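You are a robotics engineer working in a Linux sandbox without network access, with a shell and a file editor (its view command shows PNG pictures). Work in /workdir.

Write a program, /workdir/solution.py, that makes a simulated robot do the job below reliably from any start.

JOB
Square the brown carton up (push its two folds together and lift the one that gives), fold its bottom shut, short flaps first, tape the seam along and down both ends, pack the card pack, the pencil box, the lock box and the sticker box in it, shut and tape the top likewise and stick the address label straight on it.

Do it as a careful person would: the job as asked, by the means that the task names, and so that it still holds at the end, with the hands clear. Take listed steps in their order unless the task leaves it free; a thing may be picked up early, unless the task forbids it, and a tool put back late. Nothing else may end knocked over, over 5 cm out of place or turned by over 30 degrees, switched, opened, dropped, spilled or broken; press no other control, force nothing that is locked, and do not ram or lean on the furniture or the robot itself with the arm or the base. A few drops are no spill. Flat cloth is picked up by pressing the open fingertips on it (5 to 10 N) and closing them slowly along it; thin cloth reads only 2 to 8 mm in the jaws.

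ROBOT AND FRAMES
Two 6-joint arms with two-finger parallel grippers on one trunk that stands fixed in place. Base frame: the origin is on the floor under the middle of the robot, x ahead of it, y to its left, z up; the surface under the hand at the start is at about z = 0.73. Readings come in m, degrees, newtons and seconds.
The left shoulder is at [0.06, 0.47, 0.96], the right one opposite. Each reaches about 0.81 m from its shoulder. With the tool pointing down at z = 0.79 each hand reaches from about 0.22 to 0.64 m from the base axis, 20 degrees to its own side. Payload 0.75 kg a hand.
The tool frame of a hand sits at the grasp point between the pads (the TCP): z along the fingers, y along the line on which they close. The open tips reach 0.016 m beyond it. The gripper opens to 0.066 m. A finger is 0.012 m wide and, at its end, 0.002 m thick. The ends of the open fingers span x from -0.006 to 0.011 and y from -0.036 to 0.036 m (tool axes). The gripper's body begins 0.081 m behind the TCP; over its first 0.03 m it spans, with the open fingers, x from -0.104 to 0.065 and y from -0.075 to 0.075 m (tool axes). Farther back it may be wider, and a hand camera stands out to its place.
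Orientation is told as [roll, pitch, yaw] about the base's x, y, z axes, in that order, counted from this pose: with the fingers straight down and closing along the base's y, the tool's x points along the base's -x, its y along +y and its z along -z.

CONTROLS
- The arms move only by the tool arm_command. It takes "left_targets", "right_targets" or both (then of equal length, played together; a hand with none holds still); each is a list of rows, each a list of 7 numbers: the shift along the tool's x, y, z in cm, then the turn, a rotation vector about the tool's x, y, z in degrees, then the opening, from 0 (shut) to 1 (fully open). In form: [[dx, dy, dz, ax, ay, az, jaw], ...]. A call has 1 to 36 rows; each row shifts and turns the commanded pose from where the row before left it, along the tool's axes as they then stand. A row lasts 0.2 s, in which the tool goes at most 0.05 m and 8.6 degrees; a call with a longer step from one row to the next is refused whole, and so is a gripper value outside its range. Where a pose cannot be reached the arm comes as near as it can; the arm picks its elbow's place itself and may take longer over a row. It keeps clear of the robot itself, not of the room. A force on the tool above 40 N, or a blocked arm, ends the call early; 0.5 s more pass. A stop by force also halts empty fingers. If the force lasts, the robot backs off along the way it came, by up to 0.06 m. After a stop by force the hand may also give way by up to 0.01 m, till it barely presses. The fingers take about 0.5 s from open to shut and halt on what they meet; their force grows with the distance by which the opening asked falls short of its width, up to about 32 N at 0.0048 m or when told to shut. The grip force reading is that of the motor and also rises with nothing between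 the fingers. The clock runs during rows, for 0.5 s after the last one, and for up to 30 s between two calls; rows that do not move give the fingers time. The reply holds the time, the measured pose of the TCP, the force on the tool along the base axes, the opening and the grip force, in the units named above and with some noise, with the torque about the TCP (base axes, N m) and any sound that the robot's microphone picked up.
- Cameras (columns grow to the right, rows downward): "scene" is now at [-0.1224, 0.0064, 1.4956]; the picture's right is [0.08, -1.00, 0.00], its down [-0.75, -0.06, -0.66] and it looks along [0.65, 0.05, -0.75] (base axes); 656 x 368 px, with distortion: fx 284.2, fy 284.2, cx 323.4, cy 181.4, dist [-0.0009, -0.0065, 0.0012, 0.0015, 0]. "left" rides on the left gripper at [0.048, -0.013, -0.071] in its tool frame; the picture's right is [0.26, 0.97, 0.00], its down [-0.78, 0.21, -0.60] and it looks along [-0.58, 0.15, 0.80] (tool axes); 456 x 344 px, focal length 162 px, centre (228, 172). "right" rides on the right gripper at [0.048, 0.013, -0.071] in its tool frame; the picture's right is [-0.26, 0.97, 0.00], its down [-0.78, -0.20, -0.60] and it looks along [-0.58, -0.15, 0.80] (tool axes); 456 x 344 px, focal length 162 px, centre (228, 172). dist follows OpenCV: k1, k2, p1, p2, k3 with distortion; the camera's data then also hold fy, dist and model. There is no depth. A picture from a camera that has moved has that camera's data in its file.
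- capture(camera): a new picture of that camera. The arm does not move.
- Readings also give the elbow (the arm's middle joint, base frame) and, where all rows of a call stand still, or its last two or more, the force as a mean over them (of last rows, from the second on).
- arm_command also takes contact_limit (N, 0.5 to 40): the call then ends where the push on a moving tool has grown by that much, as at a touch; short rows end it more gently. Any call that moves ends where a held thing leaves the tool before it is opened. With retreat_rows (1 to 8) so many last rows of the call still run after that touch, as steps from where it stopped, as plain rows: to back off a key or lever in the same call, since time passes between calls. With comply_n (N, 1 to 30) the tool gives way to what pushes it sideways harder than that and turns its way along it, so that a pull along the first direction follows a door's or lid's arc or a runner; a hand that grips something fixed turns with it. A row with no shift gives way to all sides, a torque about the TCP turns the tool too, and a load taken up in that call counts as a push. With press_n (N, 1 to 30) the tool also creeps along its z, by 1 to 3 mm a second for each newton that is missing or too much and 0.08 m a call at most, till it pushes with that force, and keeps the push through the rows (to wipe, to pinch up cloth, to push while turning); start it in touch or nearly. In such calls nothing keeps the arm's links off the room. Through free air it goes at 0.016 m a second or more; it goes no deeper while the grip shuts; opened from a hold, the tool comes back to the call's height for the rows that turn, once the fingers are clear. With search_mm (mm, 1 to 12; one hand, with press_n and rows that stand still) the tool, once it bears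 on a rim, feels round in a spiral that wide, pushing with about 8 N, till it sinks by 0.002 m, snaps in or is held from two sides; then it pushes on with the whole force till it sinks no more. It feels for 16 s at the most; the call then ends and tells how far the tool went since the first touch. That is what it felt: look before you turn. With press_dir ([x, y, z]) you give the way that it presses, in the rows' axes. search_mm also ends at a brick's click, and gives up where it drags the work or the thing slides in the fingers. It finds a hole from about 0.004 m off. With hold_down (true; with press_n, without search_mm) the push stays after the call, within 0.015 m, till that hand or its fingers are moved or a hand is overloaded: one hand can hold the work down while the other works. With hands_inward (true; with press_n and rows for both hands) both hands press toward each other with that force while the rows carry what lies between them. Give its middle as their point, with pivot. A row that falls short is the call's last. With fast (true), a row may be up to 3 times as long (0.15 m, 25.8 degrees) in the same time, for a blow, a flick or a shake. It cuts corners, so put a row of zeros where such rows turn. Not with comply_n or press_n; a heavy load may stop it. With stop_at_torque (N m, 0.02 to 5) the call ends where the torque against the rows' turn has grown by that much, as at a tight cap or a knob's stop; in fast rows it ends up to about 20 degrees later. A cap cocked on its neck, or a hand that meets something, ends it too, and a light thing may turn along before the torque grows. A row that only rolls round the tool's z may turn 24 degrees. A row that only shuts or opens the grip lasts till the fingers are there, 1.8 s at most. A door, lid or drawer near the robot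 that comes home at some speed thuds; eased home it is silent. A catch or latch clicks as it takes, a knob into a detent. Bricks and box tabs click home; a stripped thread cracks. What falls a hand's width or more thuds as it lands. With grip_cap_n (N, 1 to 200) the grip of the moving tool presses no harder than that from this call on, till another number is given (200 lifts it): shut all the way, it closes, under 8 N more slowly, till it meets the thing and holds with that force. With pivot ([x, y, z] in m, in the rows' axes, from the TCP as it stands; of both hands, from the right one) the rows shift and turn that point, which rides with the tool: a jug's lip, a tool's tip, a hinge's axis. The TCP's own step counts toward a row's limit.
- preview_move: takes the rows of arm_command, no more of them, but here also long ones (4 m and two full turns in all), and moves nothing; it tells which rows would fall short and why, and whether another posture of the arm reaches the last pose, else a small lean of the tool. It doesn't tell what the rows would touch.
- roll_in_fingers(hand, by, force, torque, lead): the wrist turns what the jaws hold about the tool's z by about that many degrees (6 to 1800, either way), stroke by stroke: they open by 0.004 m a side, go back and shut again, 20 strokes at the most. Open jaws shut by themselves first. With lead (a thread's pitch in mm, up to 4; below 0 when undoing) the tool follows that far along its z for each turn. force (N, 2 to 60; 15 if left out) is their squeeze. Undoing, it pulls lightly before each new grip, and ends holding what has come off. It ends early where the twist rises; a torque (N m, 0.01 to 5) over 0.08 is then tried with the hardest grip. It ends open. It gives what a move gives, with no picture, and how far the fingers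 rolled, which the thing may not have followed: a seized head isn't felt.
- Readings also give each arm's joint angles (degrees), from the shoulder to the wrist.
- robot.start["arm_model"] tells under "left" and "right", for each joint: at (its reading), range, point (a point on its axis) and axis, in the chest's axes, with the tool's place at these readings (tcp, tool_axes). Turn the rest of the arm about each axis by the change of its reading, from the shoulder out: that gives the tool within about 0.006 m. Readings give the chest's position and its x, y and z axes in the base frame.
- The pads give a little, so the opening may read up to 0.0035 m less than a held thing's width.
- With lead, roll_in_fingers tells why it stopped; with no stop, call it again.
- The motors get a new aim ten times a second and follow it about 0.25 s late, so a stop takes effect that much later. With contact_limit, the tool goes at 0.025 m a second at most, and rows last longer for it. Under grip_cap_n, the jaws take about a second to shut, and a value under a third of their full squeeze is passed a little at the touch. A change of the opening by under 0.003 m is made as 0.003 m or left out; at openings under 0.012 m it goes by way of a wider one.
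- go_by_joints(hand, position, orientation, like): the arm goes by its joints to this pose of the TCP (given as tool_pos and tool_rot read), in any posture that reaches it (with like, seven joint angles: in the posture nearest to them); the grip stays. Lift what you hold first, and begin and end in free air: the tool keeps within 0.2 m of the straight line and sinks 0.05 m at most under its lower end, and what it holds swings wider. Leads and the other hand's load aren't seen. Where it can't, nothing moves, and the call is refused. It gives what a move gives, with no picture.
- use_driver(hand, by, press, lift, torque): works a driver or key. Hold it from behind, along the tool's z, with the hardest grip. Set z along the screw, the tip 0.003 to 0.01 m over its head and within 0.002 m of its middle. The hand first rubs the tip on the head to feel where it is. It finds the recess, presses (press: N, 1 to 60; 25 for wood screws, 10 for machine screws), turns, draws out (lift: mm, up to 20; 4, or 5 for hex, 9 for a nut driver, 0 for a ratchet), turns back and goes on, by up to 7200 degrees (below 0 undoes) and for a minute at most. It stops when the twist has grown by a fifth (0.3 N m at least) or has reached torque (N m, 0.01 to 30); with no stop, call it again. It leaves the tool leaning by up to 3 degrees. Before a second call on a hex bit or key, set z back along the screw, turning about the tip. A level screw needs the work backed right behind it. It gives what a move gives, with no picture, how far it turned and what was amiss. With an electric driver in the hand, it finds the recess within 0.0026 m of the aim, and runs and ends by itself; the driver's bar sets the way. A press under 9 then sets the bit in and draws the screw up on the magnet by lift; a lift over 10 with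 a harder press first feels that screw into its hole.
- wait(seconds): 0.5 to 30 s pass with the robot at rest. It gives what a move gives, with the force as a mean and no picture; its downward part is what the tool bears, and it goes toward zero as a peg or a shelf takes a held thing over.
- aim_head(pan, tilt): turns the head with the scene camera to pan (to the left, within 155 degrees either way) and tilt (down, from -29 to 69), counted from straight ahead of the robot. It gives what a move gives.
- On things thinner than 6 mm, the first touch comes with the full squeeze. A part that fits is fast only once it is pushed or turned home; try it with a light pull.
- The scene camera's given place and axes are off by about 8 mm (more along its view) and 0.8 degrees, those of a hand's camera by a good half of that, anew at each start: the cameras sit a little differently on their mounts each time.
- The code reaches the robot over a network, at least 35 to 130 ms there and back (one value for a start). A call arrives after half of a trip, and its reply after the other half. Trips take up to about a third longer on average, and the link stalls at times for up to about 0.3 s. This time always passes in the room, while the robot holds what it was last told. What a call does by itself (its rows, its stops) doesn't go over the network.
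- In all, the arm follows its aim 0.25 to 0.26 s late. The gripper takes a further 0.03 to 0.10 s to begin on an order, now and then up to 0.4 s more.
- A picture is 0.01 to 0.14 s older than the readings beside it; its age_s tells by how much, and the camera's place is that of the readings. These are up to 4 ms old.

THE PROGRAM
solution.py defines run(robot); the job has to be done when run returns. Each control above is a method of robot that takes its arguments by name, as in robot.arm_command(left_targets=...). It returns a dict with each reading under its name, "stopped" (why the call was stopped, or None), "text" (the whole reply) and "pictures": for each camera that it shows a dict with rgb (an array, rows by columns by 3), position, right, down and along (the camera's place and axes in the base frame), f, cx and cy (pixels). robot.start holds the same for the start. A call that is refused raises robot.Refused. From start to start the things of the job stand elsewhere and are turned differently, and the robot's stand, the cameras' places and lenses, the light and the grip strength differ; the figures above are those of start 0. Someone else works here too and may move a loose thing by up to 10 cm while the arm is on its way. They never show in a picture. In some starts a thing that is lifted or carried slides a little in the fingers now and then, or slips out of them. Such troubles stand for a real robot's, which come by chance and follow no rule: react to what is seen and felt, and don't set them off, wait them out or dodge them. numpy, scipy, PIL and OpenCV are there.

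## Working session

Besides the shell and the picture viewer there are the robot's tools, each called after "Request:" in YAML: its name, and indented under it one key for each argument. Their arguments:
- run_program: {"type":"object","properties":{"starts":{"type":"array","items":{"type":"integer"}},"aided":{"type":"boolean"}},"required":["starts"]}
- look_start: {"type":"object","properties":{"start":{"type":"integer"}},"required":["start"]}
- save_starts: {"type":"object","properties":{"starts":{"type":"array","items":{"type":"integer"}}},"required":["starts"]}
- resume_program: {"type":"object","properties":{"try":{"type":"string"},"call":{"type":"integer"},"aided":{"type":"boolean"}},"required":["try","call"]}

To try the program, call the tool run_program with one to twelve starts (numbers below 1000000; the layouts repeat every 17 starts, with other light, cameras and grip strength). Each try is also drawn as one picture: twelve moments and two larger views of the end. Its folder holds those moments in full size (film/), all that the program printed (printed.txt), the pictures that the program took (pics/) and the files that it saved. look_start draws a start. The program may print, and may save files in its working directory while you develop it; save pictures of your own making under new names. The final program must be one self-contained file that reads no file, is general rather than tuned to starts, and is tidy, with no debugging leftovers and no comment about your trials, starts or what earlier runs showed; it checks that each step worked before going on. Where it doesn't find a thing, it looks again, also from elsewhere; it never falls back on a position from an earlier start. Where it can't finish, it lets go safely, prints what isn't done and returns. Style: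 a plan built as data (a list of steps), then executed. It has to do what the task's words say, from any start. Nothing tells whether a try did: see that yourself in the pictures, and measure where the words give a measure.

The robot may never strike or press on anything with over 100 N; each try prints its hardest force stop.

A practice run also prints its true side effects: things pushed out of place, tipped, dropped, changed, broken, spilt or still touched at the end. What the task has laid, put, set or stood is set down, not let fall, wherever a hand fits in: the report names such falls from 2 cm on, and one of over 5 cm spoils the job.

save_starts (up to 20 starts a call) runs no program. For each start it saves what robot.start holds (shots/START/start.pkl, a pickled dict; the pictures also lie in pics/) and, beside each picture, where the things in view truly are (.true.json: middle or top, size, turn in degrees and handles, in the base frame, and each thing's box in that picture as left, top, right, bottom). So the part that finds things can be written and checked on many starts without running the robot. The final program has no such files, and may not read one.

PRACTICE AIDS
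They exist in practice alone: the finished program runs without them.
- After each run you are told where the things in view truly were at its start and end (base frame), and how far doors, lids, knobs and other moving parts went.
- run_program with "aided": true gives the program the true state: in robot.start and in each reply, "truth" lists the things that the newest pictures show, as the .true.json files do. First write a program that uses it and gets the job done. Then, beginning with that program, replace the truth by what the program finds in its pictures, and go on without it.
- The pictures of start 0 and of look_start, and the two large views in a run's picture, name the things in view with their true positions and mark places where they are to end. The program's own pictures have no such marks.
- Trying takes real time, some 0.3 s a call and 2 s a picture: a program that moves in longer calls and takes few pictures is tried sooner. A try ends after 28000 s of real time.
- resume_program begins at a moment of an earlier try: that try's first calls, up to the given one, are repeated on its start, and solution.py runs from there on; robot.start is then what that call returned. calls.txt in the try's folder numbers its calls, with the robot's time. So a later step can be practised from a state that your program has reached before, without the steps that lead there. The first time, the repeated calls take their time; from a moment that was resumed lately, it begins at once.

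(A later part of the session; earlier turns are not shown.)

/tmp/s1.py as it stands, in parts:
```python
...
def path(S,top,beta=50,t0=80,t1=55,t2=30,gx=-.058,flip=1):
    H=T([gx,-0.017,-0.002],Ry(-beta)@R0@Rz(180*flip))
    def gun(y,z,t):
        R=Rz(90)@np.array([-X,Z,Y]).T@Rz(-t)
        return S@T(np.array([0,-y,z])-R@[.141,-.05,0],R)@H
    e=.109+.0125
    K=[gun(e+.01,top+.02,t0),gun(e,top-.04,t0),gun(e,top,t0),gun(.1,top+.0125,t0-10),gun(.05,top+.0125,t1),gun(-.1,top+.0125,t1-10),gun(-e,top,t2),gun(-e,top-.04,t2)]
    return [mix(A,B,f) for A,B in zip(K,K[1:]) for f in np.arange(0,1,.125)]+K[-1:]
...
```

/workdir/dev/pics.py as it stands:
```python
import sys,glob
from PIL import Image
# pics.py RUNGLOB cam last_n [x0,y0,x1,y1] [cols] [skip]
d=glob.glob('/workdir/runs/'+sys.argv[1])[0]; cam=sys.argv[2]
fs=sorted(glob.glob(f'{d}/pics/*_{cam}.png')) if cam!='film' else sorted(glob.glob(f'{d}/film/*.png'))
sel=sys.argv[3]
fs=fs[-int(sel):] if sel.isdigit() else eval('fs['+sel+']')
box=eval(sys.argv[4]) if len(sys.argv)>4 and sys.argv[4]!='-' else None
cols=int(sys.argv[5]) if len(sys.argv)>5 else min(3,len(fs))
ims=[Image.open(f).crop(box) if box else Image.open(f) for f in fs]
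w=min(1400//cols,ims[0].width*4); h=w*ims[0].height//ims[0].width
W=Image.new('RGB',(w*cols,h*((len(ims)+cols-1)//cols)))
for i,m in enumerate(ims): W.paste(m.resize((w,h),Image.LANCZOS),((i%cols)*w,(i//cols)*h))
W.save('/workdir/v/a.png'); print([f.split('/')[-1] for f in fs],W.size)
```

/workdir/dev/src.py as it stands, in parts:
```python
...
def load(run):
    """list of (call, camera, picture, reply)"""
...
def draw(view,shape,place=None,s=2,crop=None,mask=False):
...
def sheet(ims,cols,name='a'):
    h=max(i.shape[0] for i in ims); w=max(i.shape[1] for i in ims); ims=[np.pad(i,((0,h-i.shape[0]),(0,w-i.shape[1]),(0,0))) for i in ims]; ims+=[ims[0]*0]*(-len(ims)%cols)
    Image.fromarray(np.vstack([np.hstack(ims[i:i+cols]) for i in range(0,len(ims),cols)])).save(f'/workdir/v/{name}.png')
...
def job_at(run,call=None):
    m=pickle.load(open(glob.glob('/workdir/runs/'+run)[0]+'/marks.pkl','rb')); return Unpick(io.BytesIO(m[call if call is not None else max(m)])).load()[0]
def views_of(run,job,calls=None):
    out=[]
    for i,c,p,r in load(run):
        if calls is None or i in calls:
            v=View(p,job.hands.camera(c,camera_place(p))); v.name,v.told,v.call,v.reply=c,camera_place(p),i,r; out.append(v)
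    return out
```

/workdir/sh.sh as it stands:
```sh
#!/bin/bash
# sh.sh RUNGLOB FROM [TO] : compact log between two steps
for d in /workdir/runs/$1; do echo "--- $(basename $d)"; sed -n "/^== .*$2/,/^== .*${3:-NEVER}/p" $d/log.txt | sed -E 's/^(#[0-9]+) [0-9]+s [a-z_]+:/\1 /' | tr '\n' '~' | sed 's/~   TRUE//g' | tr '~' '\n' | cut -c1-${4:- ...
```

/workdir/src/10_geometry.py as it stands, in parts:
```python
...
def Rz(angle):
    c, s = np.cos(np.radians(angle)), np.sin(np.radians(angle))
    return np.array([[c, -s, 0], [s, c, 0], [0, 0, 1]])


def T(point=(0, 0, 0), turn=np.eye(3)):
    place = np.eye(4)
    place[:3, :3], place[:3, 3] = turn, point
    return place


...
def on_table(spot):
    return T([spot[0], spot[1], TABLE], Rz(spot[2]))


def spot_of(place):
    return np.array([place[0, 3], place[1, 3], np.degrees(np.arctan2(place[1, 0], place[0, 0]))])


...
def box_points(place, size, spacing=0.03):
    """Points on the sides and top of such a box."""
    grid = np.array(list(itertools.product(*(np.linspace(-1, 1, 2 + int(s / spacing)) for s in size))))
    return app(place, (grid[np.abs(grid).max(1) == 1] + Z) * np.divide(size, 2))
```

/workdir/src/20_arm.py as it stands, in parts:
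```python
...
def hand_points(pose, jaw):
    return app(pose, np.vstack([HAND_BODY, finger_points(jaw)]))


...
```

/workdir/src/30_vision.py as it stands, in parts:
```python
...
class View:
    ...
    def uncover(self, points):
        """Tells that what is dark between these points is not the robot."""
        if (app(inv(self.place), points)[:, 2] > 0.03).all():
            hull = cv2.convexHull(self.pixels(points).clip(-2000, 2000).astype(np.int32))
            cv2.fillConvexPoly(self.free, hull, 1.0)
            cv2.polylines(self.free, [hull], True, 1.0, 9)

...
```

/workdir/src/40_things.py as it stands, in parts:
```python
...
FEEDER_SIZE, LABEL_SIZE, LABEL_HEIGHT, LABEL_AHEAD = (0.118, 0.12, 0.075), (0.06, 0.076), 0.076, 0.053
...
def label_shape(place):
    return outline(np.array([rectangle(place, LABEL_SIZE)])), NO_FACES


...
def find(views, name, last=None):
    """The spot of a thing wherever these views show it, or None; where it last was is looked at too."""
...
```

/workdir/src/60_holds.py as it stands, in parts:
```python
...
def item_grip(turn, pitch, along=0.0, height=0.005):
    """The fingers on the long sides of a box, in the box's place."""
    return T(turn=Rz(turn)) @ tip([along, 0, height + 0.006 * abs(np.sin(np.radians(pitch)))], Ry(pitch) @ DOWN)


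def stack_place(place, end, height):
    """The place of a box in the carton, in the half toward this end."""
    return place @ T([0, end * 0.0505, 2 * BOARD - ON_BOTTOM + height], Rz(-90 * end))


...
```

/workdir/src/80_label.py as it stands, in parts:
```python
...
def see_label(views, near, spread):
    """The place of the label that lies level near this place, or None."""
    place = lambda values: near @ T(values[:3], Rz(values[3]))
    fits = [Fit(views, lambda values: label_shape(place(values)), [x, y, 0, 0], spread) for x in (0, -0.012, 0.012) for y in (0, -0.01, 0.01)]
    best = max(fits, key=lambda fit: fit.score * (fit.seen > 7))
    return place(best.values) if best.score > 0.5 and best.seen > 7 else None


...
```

View /workdir/v/a.png

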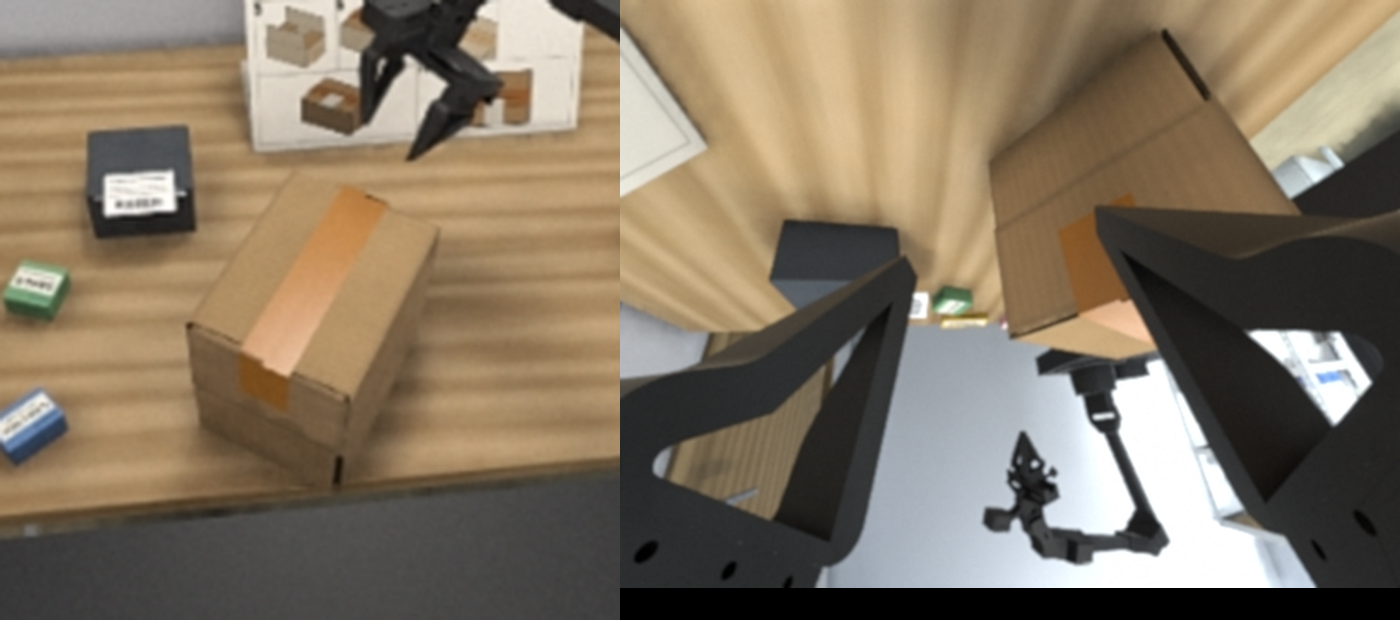

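```bash
cd /workdir && ./sh.sh '106_start14' "take the label" NEVER 150 | head -24; cat src/70_boxes.py; cat src/62_sketches.py
```

```text
--- 106_start14
== 505 [24] take the label
#506 travel l 347,363,991 e 0,2,-3 F 0,-0,0 g 8.4 | r 347,-361,996 e 0,0,2 F 4,1,0 g 66.0 | 
#508 travel l 560,128,852 e 1,-4,-1 F -4,4,2 g 20.2 | 
#510 move l 568,130,811 e 2,-3,-1 F -4,4,3 g 20.2 | 
#511 settle l 566,133,809 e 0,1,-3 F 4,-3,-3 g 20.2 | 
#512 settle l 565,134,807 e -1,2,-6 F 4,-3,-5 g 20.2 | 
#513 move l 595,132,813 e 1,-0,1 F -4,4,4 g 20.2 | 
#514 grip l 594,132,810 e 0,-0,-2 F -4,3,2 g 0.0 | 
#515 grip l 596,132,813 e 2,-0,1 F -2,2,2 g 20.0 | 
#516 move l 551,134,815 e -0,1,-5 F 4,-4,-5 g 20.0 | 
Trouble in the step 'take the label': the label is not between the fingers at trouble BBF=90 BTF=90 FTF=90 LTF=90 LW=88 at 395,-92,777 yaw 51
#518 move l 550,135,815 e -1,1,0 F 1,0,1 g 26.2 | 
#519 move l 510,136,842 e -1,1,-4 F 4,-4,-4 g 26.2 | 
#520 travel l 349,362,992 e 2,2,-2 F 4,-2,0 g 26.2 |  recovered BTF=90 FTF=90 LTF=90 LW=88
   OWN at 395,-96,51 skew 1 flaps 77,92,73,90 0.049 False
== 524 [24] take the label
#525 travel l 348,362,992 e 1,2,-2 F 1,-0,-0 g 26.2 | r 346,-362,996 e -1,-1,2 F 2,1,-1 g 66.0 | 
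#527 travel l 555,128,852 e -3,-4,-1 F -4,4,2 g 20.0 | 
#529 move l 566,130,812 e 1,-2,-1 F -4,4,4 g 20.0 | 
#530 settle l 566,130,812 e 1,-3,-0 F 2,-2,-2 g 20.0 | 
#531 settle l 565,133,809 e -0,1,-3 F 3,-4,-3 g 20.0 | 
#532 move l 594,134,810 e 1,2,-3 F -4,3,3 g 20.0 | 
#533 grip l 594,133,810 e 1,2,-3 F -5,4,3 g 0.0 | 
# ---------------------------------------------------------------- picking and placing the small boxes

def jaw_for(name):
    return min(1.0, (ITEMS[name].size[1] + 0.018) / WIDE_OPEN)


def turns_of(name):
    size = ITEMS[name].size
    return (0, 90, 180, 270) if size[0] == size[1] else (0, 180)


def grip_room(job, name, hand, pose):
    """The room that a hand has round this grip of a box, and on its way out; up to 12 mm counts."""
    hands = job.hands
    if hands.spare(hand, pose) < 3:
        return -1.0
    return min(0.012, hands.clearance(hand, [pose, backed(pose, 0.02), backed(pose, 0.045)], jaw_for(name), (name,)))


def packing_grip(job, name, spot):
    """A nearly upright grip of the left hand, which fits into the carton; None if there is none."""
    grips = [item_grip(turn, pitch, 0.014 * (pitch > -5)) for pitch in (0, -8, -14) for turn in turns_of(name)]
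    return next((grip for grip in grips if grip_room(job, name, "left", on_table(spot) @ grip) > 0.008), None)


def take(job, name, choose):
    """Picks a box up; choose gives the hand and the grip for its spot."""
    hands = job.hands
    job.look_for(name, "left")
    for _ in range(4):
        spot = job.spots[name]
        hand, grip, *more = choose()
        hands.travel({hand: hands.hovering(hand, backed(on_table(spot) @ grip, 0.045), 0.02)}, {hand: jaw_for(name)})
        turn = wrap(job.look_for(name, hand)[2] - spot[2], 360 / len(turns_of(name)))
        job.note(name, [*job.spots[name][:2], spot[2] + turn])
        if np.linalg.norm(job.spots[name][:2] - spot[:2]) > 0.012 or abs(turn) > 10:
            continue
        pose = on_table(job.spots[name]) @ grip
        hands.travel({hand: backed(pose, 0.04)}, ignore=(name,))
        hands.settle(hand)
        hands.move({hand: pose}, step=0.012)
        hands.settle(hand, within=0.003)
        hands.grip({hand: 0}, 12)
        if abs(hands.gap(hand) - ITEMS[name].size[1] + 0.002) < 0.004:
            job.note(name, None)
            hands.load[hand] = Load(0.8, np.zeros(3), box_points(inv(grip), ITEMS[name].size))
            hands.move({hand: [raised(pose, 0.006), raised(backed(pose, 0.04), 0.006)]}, step=0.015)
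            return hand, grip, *more
        hands.grip({hand: jaw_for(name)})
        hands.move({hand: backed(pose, 0.05)}, step=0.015)
    raise Trouble(f"the {name} would not be gripped")


def still_holding(job, hand, name):
    if job.hands.gap(hand) < ITEMS[name].size[1] - 0.012:
        job.hands.load[hand] = NO_LOAD
        raise Trouble(f"the {name} has slipped out of the fingers")


def set_down(job, hand, name, pose):
    """Lowers a held box from just over its place until it bears on something, and lets go."""
    hands = job.hands
    still_holding(job, hand, name)
    hands.settle(hand)
    hands.move({hand: pressing(hand, raised(pose, -0.002), -4 * Z)}, step=0.008)
    hands.load[hand] = NO_LOAD
    hands.grip({hand: jaw_for(name)})


def parking_plan(job, name):
    """A hand, a grip and a spot out of the way where the left hand can take the box for packing."""
    here, size = job.spots[name], ITEMS[name].size
    grips = [(hand, item_grip(turn, pitch, along), abs(pitch) + 200 * abs(along)) for hand in SIDE for turn in turns_of(name)
             for pitch in (0, 15, -15, 30, -30, 42, -42) for along in ((0,) if size[0] < 0.08 else (0, 0.02, -0.02))]
    rated = [(grip_room(job, name, hand, on_table(here) @ grip) - 0.00002 * cost, hand, grip) for hand, grip, cost in grips]
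    rated = sorted((entry for entry in rated if entry[0] > 0.002), key=lambda entry: -entry[0])
    others = [box for other in job.spots if other != name for box in job.hands.room[other]]
    outline_of = lambda spot: box_points(on_table(spot), size, 0.025)

    def free_spots(xs, ys, reserved):
        merits = []
        for spot in map(np.array, itertools.product(xs, ys, (0, 30, 60, 90, 120, 150))):
            inside = job.on_top(rectangle(on_table(spot), size))
            if inside > 0.012 and box_distance(reserved, on_table(spot), size).min() > 0.016:
                gap = min(box_distance(outline_of(spot), *box).min() for box in others)
                if gap > 0.016:
                    merits.append((min(gap, 0.03) + min(inside, 0.02) + 0.02 * spot[1] - 0.03 * max(gap - 0.04, 0), spot))
        return [spot for _, spot in sorted(merits, key=lambda pair: -pair[0])]

    for spots in (free_spots(np.arange(0.24, 0.62, 0.015), np.arange(0.08, 0.46, 0.015), job.reserved()),
                  free_spots(np.arange(0.26, 0.46, 0.02), np.arange(-0.06, 0.14, 0.02), np.zeros((1, 3)))):
        for spot in spots[:150]:
            if packing_grip(job, name, spot) is not None:
                for _, hand, grip in rated[:12]:
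                    for turn in (0, 180):
                        if grip_room(job, name, hand, on_table(spot + [0, 0, turn]) @ grip) > 0.01:
                            return hand, grip, spot + [0, 0, turn]
    raise Trouble(f"there is no grip and no free place for the {name}")


def park(job, name):
    hands = job.hands
    hand, grip, spot = take(job, name, lambda: parking_plan(job, name))
    pose = on_table(spot) @ grip
    hands.travel({hand: raised(pose, 0.02)})
    set_down(job, hand, name, pose)
    job.note(name, spot)
    hands.move({hand: backed(pose, 0.05)}, step=0.02)
    if hand == "right":
        hands.rest(hand)


def parkable(job, name):
    try:
        return bool(parking_plan(job, name))
    except Trouble:
        return False


def make_room(job):
    """Moves the small boxes aside that lie where the carton and the hands will be."""
    for name in ITEMS:
        if name not in job.spots:
            job.look_for(name, *SIDE)
    for _ in range(10):
        room = {name: box_distance(job.reserved(), *job.hands.room[name][0]).min() for name in ITEMS}
        in_the_way = sorted((name for name in ITEMS if room[name] < 0.01), key=lambda name: -job.spots[name][1])
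        name = next((name for name in in_the_way if parkable(job, name)), None)
        if name is None:
            break
        park(job, name)
    if min(room.values()) < -0.005:
        raise Trouble("the small boxes could not be moved out of the way")


# ---------------------------------------------------------------- the room that the steps take up

Sketch = namedtuple("Sketch", "poses points feet")
FLAP_HANDS = ("left", "left", "right", "right")
FOLD_LEANS = {"left": 13, "right": 22}
OPENING = np.array([[35, 0, 20, 20, 12], [80, 0, 45, 10, 8], [105, 12, 55, 0, 8], [135, 25, 70, 0, 8], [110, 8, 60, 0, 6], [85, 0, 50, 0, 2]])
LYING_SKEW = -20.0
TOGGLE_OUT = ((0.032, -0.005, 0.005, 25, 5), (0.012, -0.015, 0.04, 15, 10), (-0.005, -0.03, 0.075, 12, 15), (-0.01, -0.04, 0.12, 12, 15))
STANDING, SPREAD = T([0.012, 0.009, 0], Rz(-45)), -27.0
FLIP_HEIGHT, FLIP_PITCH = 0.022, 26.0
STACKS = {"card pack": (1, None), "pencil box": (-1, None), "lock box": (-1, "pencil box"), "sticker box": (1, "card pack")}
GUN_POINTS = np.vstack([box_points(raised(place, -TABLE - GUN_HEIGHT), size) for place, size in boxes_of("gun", [0, 0, 0])])


def sketch(poses, points, feet):
    """What a step takes up round the origin of its spot: (hand, pose, jaw), further points, and points that need the table under them."""
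    return Sketch([pose[:2] for pose in poses], np.vstack([hand_points(*pose[1:]) for pose in poses] + points), feet)


def carton_points(turn, height, flaps=OPEN, skew=0.0, lying=False):
    return box_points(*carton_box(Carton([0, 0, turn], skew, flaps, height, lying))) - TABLE * Z


def diagonal(spot, height, flipped=False):
    """The line through two upright edges of the carton round which it is turned over."""
    return raised(on_table(spot), height) @ T(turn=Rz(90 + (DIAGONAL if flipped else -DIAGONAL)))


def popping_sketch():
    poses = [(hand, fold_touch(T(), hand, y, z, FOLD_LEANS[hand]), 0.7) for hand, y in zip(SIDE, (0.123, -0.275)) for z in (0.002, 0.05)]
    poses.append(("left", shifted(fold_touch(T(), "left", 0.08, 0.012, FOLD_LEANS["left"]), -0.02 * X), 0.7))
    return sketch(poses, [box_points(FLAT_MIDDLE, FLAT_SIZE)], rectangle(FLAT_MIDDLE, (0.07, 0.36)))


def opening_sketch():
    poses = [(hand, pose, 0.7) for angle, roll, *leans, force in OPENING[1:] for hand, (pose, _) in opening(T(), angle, roll, leans, force).items()]
    pinch = raised(place_of(Carton([0, 0, 0], LYING_SKEW, OPEN, ON_FLAPS, True)), -TABLE) @ roof_pinch(LYING_SKEW)
    poses += [("right", shifted(pinch, by), 1) for by in ([0, 0, 0], [-0.028, 0, -0.025])]
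    return sketch(poses, [carton_points(0, ON_FLAPS, skew=LYING_SKEW, lying=True)], rectangle(T(), (0.13, 0.21)))


def working_sketch():
    poses, points = [], [carton_points(turn, ON_FLAPS) for turn in (-45, -30, -15, 0)]
    for height, rest in ((ON_FLAPS, 0), (ON_BOTTOM, SPREAD)):
        place = T(height * Z)
        poses += [(hand, flap_pinch(place, flap, angle)[0], 0.5) for flap, hand in enumerate(FLAP_HANDS) for angle in ((rest, 92), (0, 112))[flap % 2]]
        poses += [("left", flap_pinch(place, 0, angle, firm=1)[0], 0.5) for angle in (rest, 45)]
        poses += [("right", toggle(place, 0.045, 0, -0.02), 1), ("left", holding(place, -0.018, 0.04), 0), ("left", holding(place, 0.045, 0.06), 0)]
        guns = [gun_at(place, *at) for at in ((-0.135, 0.07, 82), (-0.12, 0.005, 82), (0, 0.06, 55), (0.121, 0.045, 30), (0.121, 0.01, 30))]
        poses += [("right", gun @ GUN_HANGING, 0.33) for gun in guns]
        points += [app(gun, GUN_POINTS) for gun in guns] + [carton_points(0, height, (rest, 0, rest, 0))]
    line = raised(diagonal([0, 0, 0], ON_FLAPS - FLIP_HEIGHT), -TABLE)
    poses += [(hand, corner_grip(line, hand, 0, FLIP_PITCH, off), 1) for hand in SIDE for off in (0, 0.04)]
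    stood = raised(STANDING, ON_FLAPS)
    poses += [("right", stood @ roof_pinch(LYING_SKEW, 0), 1), ("left", flap_pinch(stood, 1, 0, LYING_SKEW)[0], 1)]
    return sketch(poses, points, rectangle(T(), (0.07, 0.14)))


def packing_sketch():
    place, line = T(ON_BOTTOM * Z), raised(diagonal([0, 0, 0], ON_BOTTOM + FLIP_HEIGHT, True), -TABLE)
    poses = [(hand, corner_grip(line, hand, 180, -FLIP_PITCH, off), 1) for hand in SIDE for off in (0, 0.04)]
    poses += [("left", stack_place(place, end, 0.06) @ item_grip(0, 0, 0.014), 1) for end in (1, -1)]
    poses += [(hand, spreading(place, hand, angle), 0) for hand in SIDE for angle in (0, -70)]
    poses += [(FLAP_HANDS[flap], flap_pinch(place, flap, 0)[0], 1) for flap in (1, 3)]
    return sketch(poses, [carton_points(turn, ON_BOTTOM) for turn in (0, 30)], rectangle(T(), (0.07, 0.12)))


SKETCHES = {"popping": popping_sketch(), "opening": opening_sketch(), "working": working_sketch(), "packing": packing_sketch()}
```

```bash
cd /workdir && sed -n 40,80p dev/src.py; python3 - <<'E'
import sys; sys.path.insert(0,'/workdir/dev')
from src import *
L=load('106_start14')
P=[x for x in L if x[0]>=505]
print([(x[0],x[1]) for x in P])
tr={}
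for i,c,p,r in L:
    for t in r.get('truth',[]): tr[t['name']]=t
for n in tr:
    if 'label' in n or 'feeder' in n: print(tr[n])
job=job_at('106_start14',505)
print(job.hands.offsets, job.hands.camera_error, job.spots['feeder'])
E
```

```text
    c=tr['brown carton inside']; o['flat']=np.array([*(np.array(c['top'])+Rz(c['yaw']+90)@[.04,0,0])[:2],c['yaw']+90])
    o['gun']=np.array([*tr['red tape gun']['centre'][:2],tr['red tape gun']['yaw']]); t=tr['label feeder']; o['feeder']=np.array([*t['centre'][:2],t['yaw']+90]); return o
def miss(n,a,b):
    d=np.array(a)-b; d[2]=wrap(d[2],90 if n=='sticker box' else 180 if n in ITEMS else 360); return d*[1000,1000,1]
import io
class Unpick(pickle.Unpickler):
    def persistent_load(s,n): return globals()[n]
def job_at(run,call=None):
    m=pickle.load(open(glob.glob('/workdir/runs/'+run)[0]+'/marks.pkl','rb')); return Unpick(io.BytesIO(m[call if call is not None else max(m)])).load()[0]
def views_of(run,job,calls=None):
    out=[]
    for i,c,p,r in load(run):
        if calls is None or i in calls:
            v=View(p,job.hands.camera(c,camera_place(p))); v.name,v.told,v.call,v.reply=c,camera_place(p),i,r; out.append(v)
    return out
[(505, 'scene'), (507, 'scene'), (509, 'left'), (517, 'scene'), (521, 'scene'), (522, 'left'), (523, 'right'), (524, 'scene'), (526, 'scene'), (528, 'left'), (536, 'scene'), (540, 'scene'), (541, 'left'), (542, 'right')]
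{'name': 'address label', 'centre': [0.63, 0.16, 0.805], 'size': [0.076, 0.06, 0.0], 'yaw': -90.0, 'tilt': 0, 'foot_top_z': [0.805, 0.806]}
{'name': 'label feeder', 'centre': [0.683, 0.16, 0.767], 'size': [0.12, 0.118, 0.075], 'yaw': -90.0, 'tilt': 0, 'foot_top_z': [0.73, 0.805]}
{'left': array([ 0.009, -0.048,  0.536,  0.361, -1.573,  4.355]), 'right': array([-1.573, -0.216, -0.294,  3.163,  1.791,  0.685])} {'scene': array([ 0.   , -0.   ,  0.005,  0.037, -1.148, -0.518]), 'left': array([ 0.001,  0.002,  0.005, -0.031,  0.46 , -0.091]), 'right': array([ 0.003,  0.002, -0.008,  0.048,  0.127, -0.017])} [0.696 0.156 0.   ]
```

```bash
cd /workdir && grep -n "label\|LABEL\|FEEDER" src/40_things.py; cat > dev/t6.py <<'E'
import sys; sys.path.insert(0,'/workdir/dev')
from src import *
job=job_at('106_start14',505)
V=views_of('106_start14',job,(507,509,528)); v=V[1]
feeder=on_table(find(V[:1],'feeder',job.spots['feeder'])); print(spot_of(feeder))
label = feeder @ T([-LABEL_AHEAD, 0, LABEL_HEIGHT])
v.uncover(box_points(feeder, FEEDER_SIZE, 1))
got=see_label([v], label, (0.008, 0.008, 0.003, 5)); print(label[:3,3],got[:3,3],spot_of(got))
true=T([.63,.16,.8055])
sheet([draw(v,label_shape(got),s=2,crop=(60,40,400,260)),draw(v,label_shape(true),s=2,crop=(60,40,400,260))],2)
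E
python3 dev/t6.py; ls runs | grep -E "^06[0-3]"
```

```text
14:FEEDER_SIZE, LABEL_SIZE, LABEL_HEIGHT, LABEL_AHEAD = (0.118, 0.12, 0.075), (0.06, 0.076), 0.076, 0.053
46:def label_shape(place):
47:    return outline(np.array([rectangle(place, LABEL_SIZE)])), NO_FACES
51:    """The feeder; its x leads away from the label that sticks out of it."""
52:    return np.zeros((0, 4, 3)), box_shape(place, FEEDER_SIZE)[1]
173:    level = TABLE + LABEL_HEIGHT
177:    spot, filled = silhouette(views, masks, GRID[summits(merit, 1)[0]][:2] + [LABEL_AHEAD - 0.005, 0], FEEDER_SIZE, range(-44, 45, 4))
255:        return [(place, FEEDER_SIZE), (place @ T([-LABEL_AHEAD, 0, LABEL_HEIGHT - 0.003]), (*LABEL_SIZE, 0.004))]
[0.696 0.156 0.   ]
[0.643 0.156 0.806] [0.627 0.157 0.806] [ 0.627  0.157 -0.784]
060_start12
061_start12
062_start12
063_start12
```

View /workdir/v/a.png

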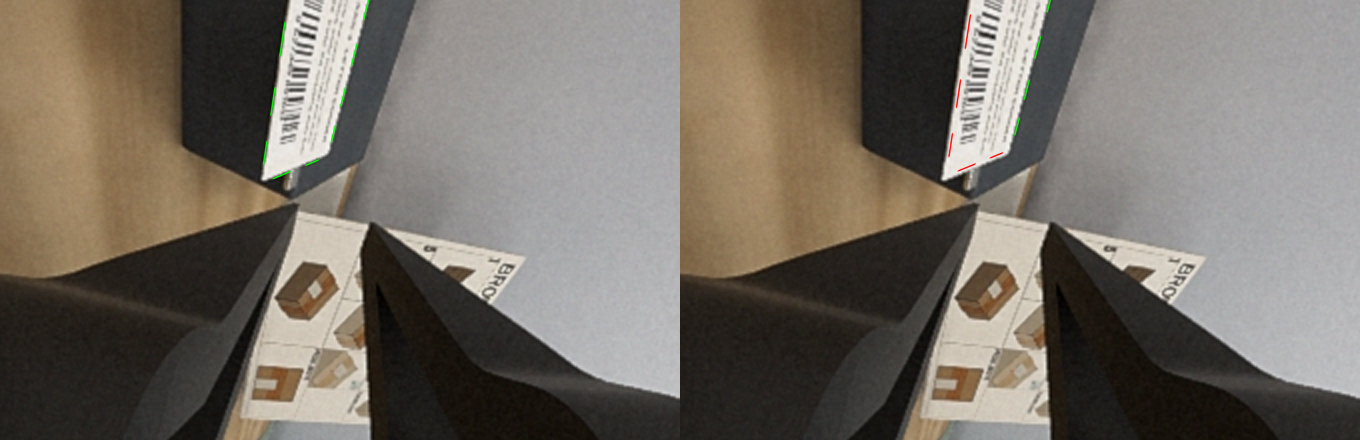

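```bash
cd /workdir && ls runs/063_start12/pics | grep png | tail -22 | tr '\n' ' '; python3 - <<'E'
import pickle
for run in ('062_start12','063_start12'):
    L=pickle.load(open(f'/workdir/runs/{run}/log.pkl','rb'))
    print(run,[ (round(r['left_finger_gap']*1000,1)) for n,k,r in L if 'left_finger_gap' in r])
E
python3 dev/pics.py '063_start12' left 6 - 3
```

```text
407_scene.png 410_left.png 411_scene.png 413_left.png 414_scene.png 416_left.png 417_scene.png 422_left.png 423_scene.png 425_left.png 427_left.png 429_left.png 431_left.png 432_right.png 433_scene.png 062_start12 [45.9, 20.0, 20.0, 20.0, 0.4, 0.4, 0.4, 0.4, 0.4, 0.4, 0.4, 0.4]
063_start12 [0.4, 0.4, 0.4, 0.4, 0.4, 0.4, 0.4, 0.4, 0.4, 10.0, 10.4, 10.4, 10.4]
['416_left.png', '422_left.png', '425_left.png', '427_left.png', '429_left.png', '431_left.png'] (1398, 702)
```

View /workdir/v/a.png

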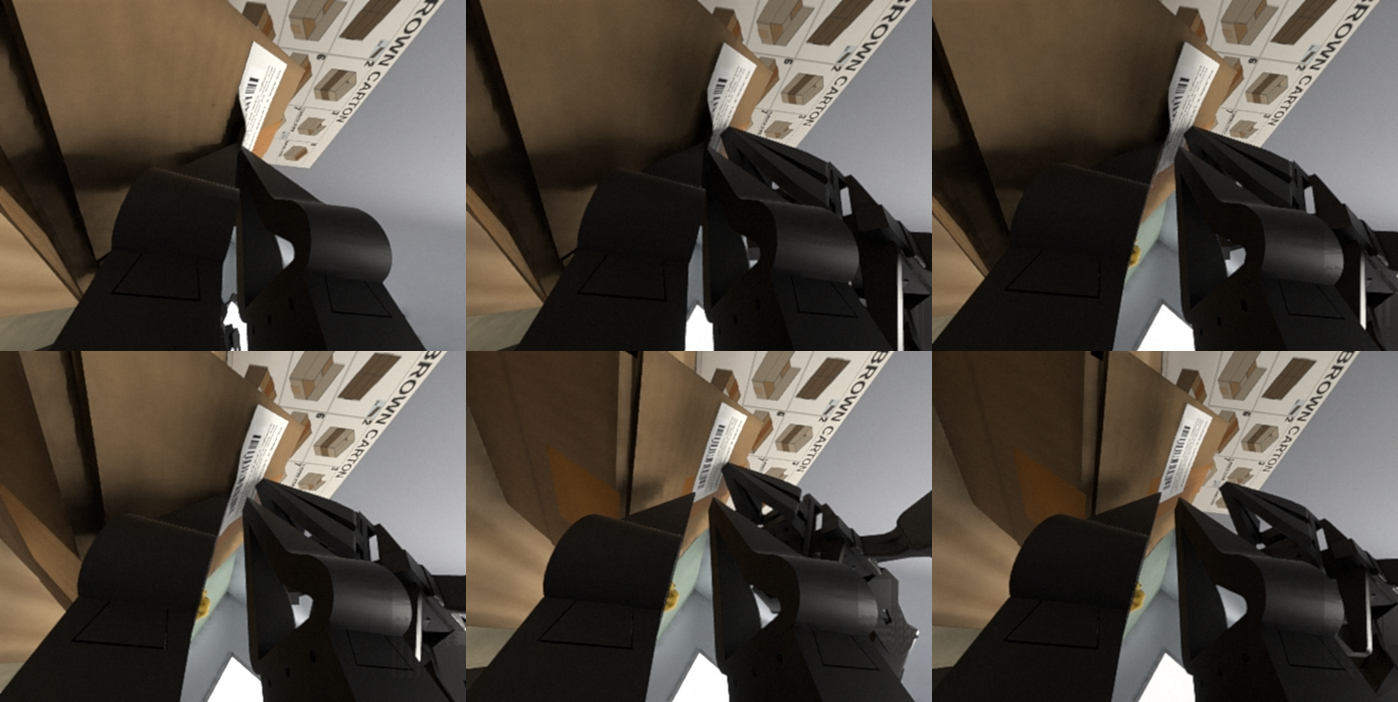

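```bash
cd /workdir && for s in 1 14; do sed -n '/^== .*spread/,/^== .*fold the top/p' runs/106_start$s/log.txt | grep -E "^==|pack:move|set_down:move|TRUE|OWN" | sed -E 's/^(#[0-9]+) [0-9]+s /\1 /' | cut -c1-120; done; cat > dev/t7.py <<'E'
import sys; sys.path.insert(0,'/workdir/dev')
from src import *
for pitch,along in ((0,.014),(-8,0),(-8,.014),(-14,0),(-14,.005)):
  for h in (0,.024):
    g=item_grip(0,pitch,along); g=T(turn=Rz(180-spot_of(g)[2]))@g
    p=hand_points(stack_place(T(),1,h)@g,1); p=p[p[:,2]<.122]
    print(pitch,along,h,p.min(0)[:2],p.max(0)[:2])
E
python3 dev/t7.py
```

```text
== 279 [13] spread its long flaps
   TRUE  BTF=-26 FTF=-26 LW=87 RBF=90 at 364,-3,777 yaw -31
   OWN at 362,-5,-31 skew 1 flaps -28,-4,-27,2
== 290 [14] pack the card pack
#306 pack:move l 380,23,926 e 1,1,1 F -7,10,-4 g 55.7 | 
#307 pack:move l 380,22,773 e 0,0,-1 F 1,-1,2 g 55.7 | 
#308 set_down:move l 378,24,756 e 1,-1,7 F -3,7,9 g 55.7 | 
#310 pack:move l 380,23,920 e -0,1,-5 F -0,0,-3 g 65.6 | 
   TRUE  BBF=90 BTF=-26 FBF=90 FTF=-26 LBF=90 LW=87 at 364,-1,857 yaw -32
   OWN at 361,-9,-32 skew 1 flaps -28,-3,-27,2
== 311 [15] pack the pencil box
#326 set_down:move l 448,292,749 e 0,-0,4 F -6,2,13 g 45.1 | 
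#343 pack:move l 339,-40,919 e -2,-1,-6 F 6,-10,-1 g 44.9 | 
#346 pack:move l 341,-40,778 e 1,-1,4 F 2,-0,2 g 44.9 | 
#349 set_down:move l 339,-39,756 e 1,-4,9 F -1,2,9 g 44.9 | 
#351 pack:move l 340,-40,922 e -0,-1,-3 F 1,-4,-1 g 63.8 | 
   TRUE  BTF=-26 FBF=90 FTF=-26 LW=87 RBF=90 RTF=-2 at 362,-4,777 yaw -31
   OWN at 360,-8,-31 skew 2 flaps -28,-2,-27,2
== 352 [16] pack the lock box
#372 pack:move l 339,-40,925 e -0,2,-0 F -2,4,-1 g 41.1 | 
#375 pack:move l 338,-38,778 e -1,4,-14 F 1,-2,2 g 41.1 | 
#378 set_down:move l 339,-40,776 e 2,-2,10 F 2,-2,4 g 41.1 | 
#380 pack:move l 339,-40,927 e -1,2,2 F -1,2,-1 g 60.3 | 
   TRUE  BTF=-26 FBF=90 FTF=-26 LW=87 RBF=90 RTF=-2 at 362,-5,777 yaw -31
   OWN at 358,-11,-31 skew 2 flaps -28,-2,-26,3
== 381 [17] pack the sticker box
#413 set_down:move l 589,206,747 e 1,-1,8 F -9,5,13 g 53.0 | 
#428 pack:move l 389,36,924 e 4,3,-1 F -6,8,-2 g 53.0 | 
#430 pack:move l 384,22,816 e -1,-11,17 F -1,-3,17 g 53.0 | 
#433 set_down:move l 379,28,781 e -4,-9,8 F 1,-13,27 g 53.5 | 
#435 pack:move l 392,52,884 e 7,19,-41 F -1,1,-3 g 66.0 | 
   TRUE  BBF=90 BTF=-26 FBF=90 FTF=-26 LBF=90 LTF=30 LW=87 at 370,30,854 yaw -33
   OWN at 358,-12,-31 skew 1 flaps -28,-2,-25,3
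== 436 [18] fold the top's short flaps
== 250 [13] spread its long flaps
   TRUE  BTF=-25 FTF=-27 LBF=90 LW=87 at 410,26,777 yaw -22
   OWN at 408,24,-22 skew 2 flaps -28,-3,-25,1
== 260 [14] pack the card pack
#277 pack:move l 421,54,926 e -2,-2,1 F -7,8,-3 g 55.7 | 
#279 pack:move l 423,55,774 e 0,0,-0 F 0,-0,1 g 55.7 | 
#280 set_down:move l 422,56,759 e 2,-2,10 F -5,4,13 g 55.7 | 
#282 pack:move l 426,56,920 e 3,1,-5 F -0,-1,-2 g 65.6 | 
   TRUE  BBF=90 BTF=-25 FBF=90 FTF=-27 LBF=90 LW=87 at 410,27,857 yaw -22
   OWN at 410,21,-22 skew 2 flaps -27,-2,-26,2
== 283 [15] pack the pencil box
#301 pack:move l 392,-9,917 e -4,2,-8 F 4,-6,-1 g 44.9 | 
#304 pack:move l 390,-8,760 e -5,4,-14 F -0,0,3 g 44.9 | 
#307 set_down:move l 396,-8,757 e 3,-1,10 F 4,-3,6 g 44.9 | 
#309 pack:move l 395,-5,923 e 0,6,-2 F -2,2,-2 g 63.8 | 
   TRUE  BTF=-25 FBF=90 FTF=-27 LW=87 RBF=90 at 408,27,777 yaw -22
   OWN at 409,23,-22 skew 2 flaps -26,-2,-26,1
== 310 [16] pack the lock box
#331 pack:move l 391,-9,911 e -3,2,-14 F 6,-9,-1 g 41.1 | 
#334 pack:move l 389,-7,778 e -5,4,-14 F 0,-1,1 g 41.1 | 
#337 set_down:move l 393,-9,774 e 1,-1,8 F -2,3,4 g 41.1 | 
#339 pack:move l 394,-10,930 e 0,2,5 F -3,4,0 g 60.1 | 
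   TRUE  BTF=-25 FBF=90 FTF=-27 LW=87 RBF=90 at 408,27,777 yaw -22
   OWN at 408,23,-22 skew 2 flaps -26,-2,-26,-0
== 340 [17] pack the sticker box
#360 pack:move l 418,56,926 e -3,-0,1 F -1,0,-1 g 52.8 | 
#363 pack:move l 422,54,796 e 0,-3,-2 F 2,0,1 g 52.8 | 
#366 set_down:move l 420,59,781 e 1,-0,8 F -5,6,12 g 53.0 | 
#368 pack:move l 422,59,918 e 0,3,-7 F -0,-1,-3 g 66.0 | 
   TRUE  BTF=-25 FBF=90 FTF=-27 LBF=90 LW=87 at 408,27,777 yaw -22
   OWN at 408,23,-22 skew 2 flaps -26,-2,-26,-0
== 369 [18] fold the top's short flaps
0 0.014 0 [-0.075 -0.067] [0.075 0.102]
0 0.014 0.024 [-0.075 -0.067] [0.075 0.102]
-8 0 0 [-0.075 -0.038] [0.075 0.13 ]
-8 0 0.024 [-0.075 -0.038] [0.075 0.13 ]
-8 0.014 0 [-0.075 -0.052] [0.075 0.116]
-8 0.014 0.024 [-0.075 -0.052] [0.075 0.116]
-14 0 0 [-0.075 -0.025] [0.075 0.139]
-14 0 0.024 [-0.075 -0.025] [0.075 0.139]
-14 0.005 0 [-0.075 -0.03 ] [0.075 0.134]
-14 0.005 0.024 [-0.075 -0.03 ] [0.075 0.134]
```

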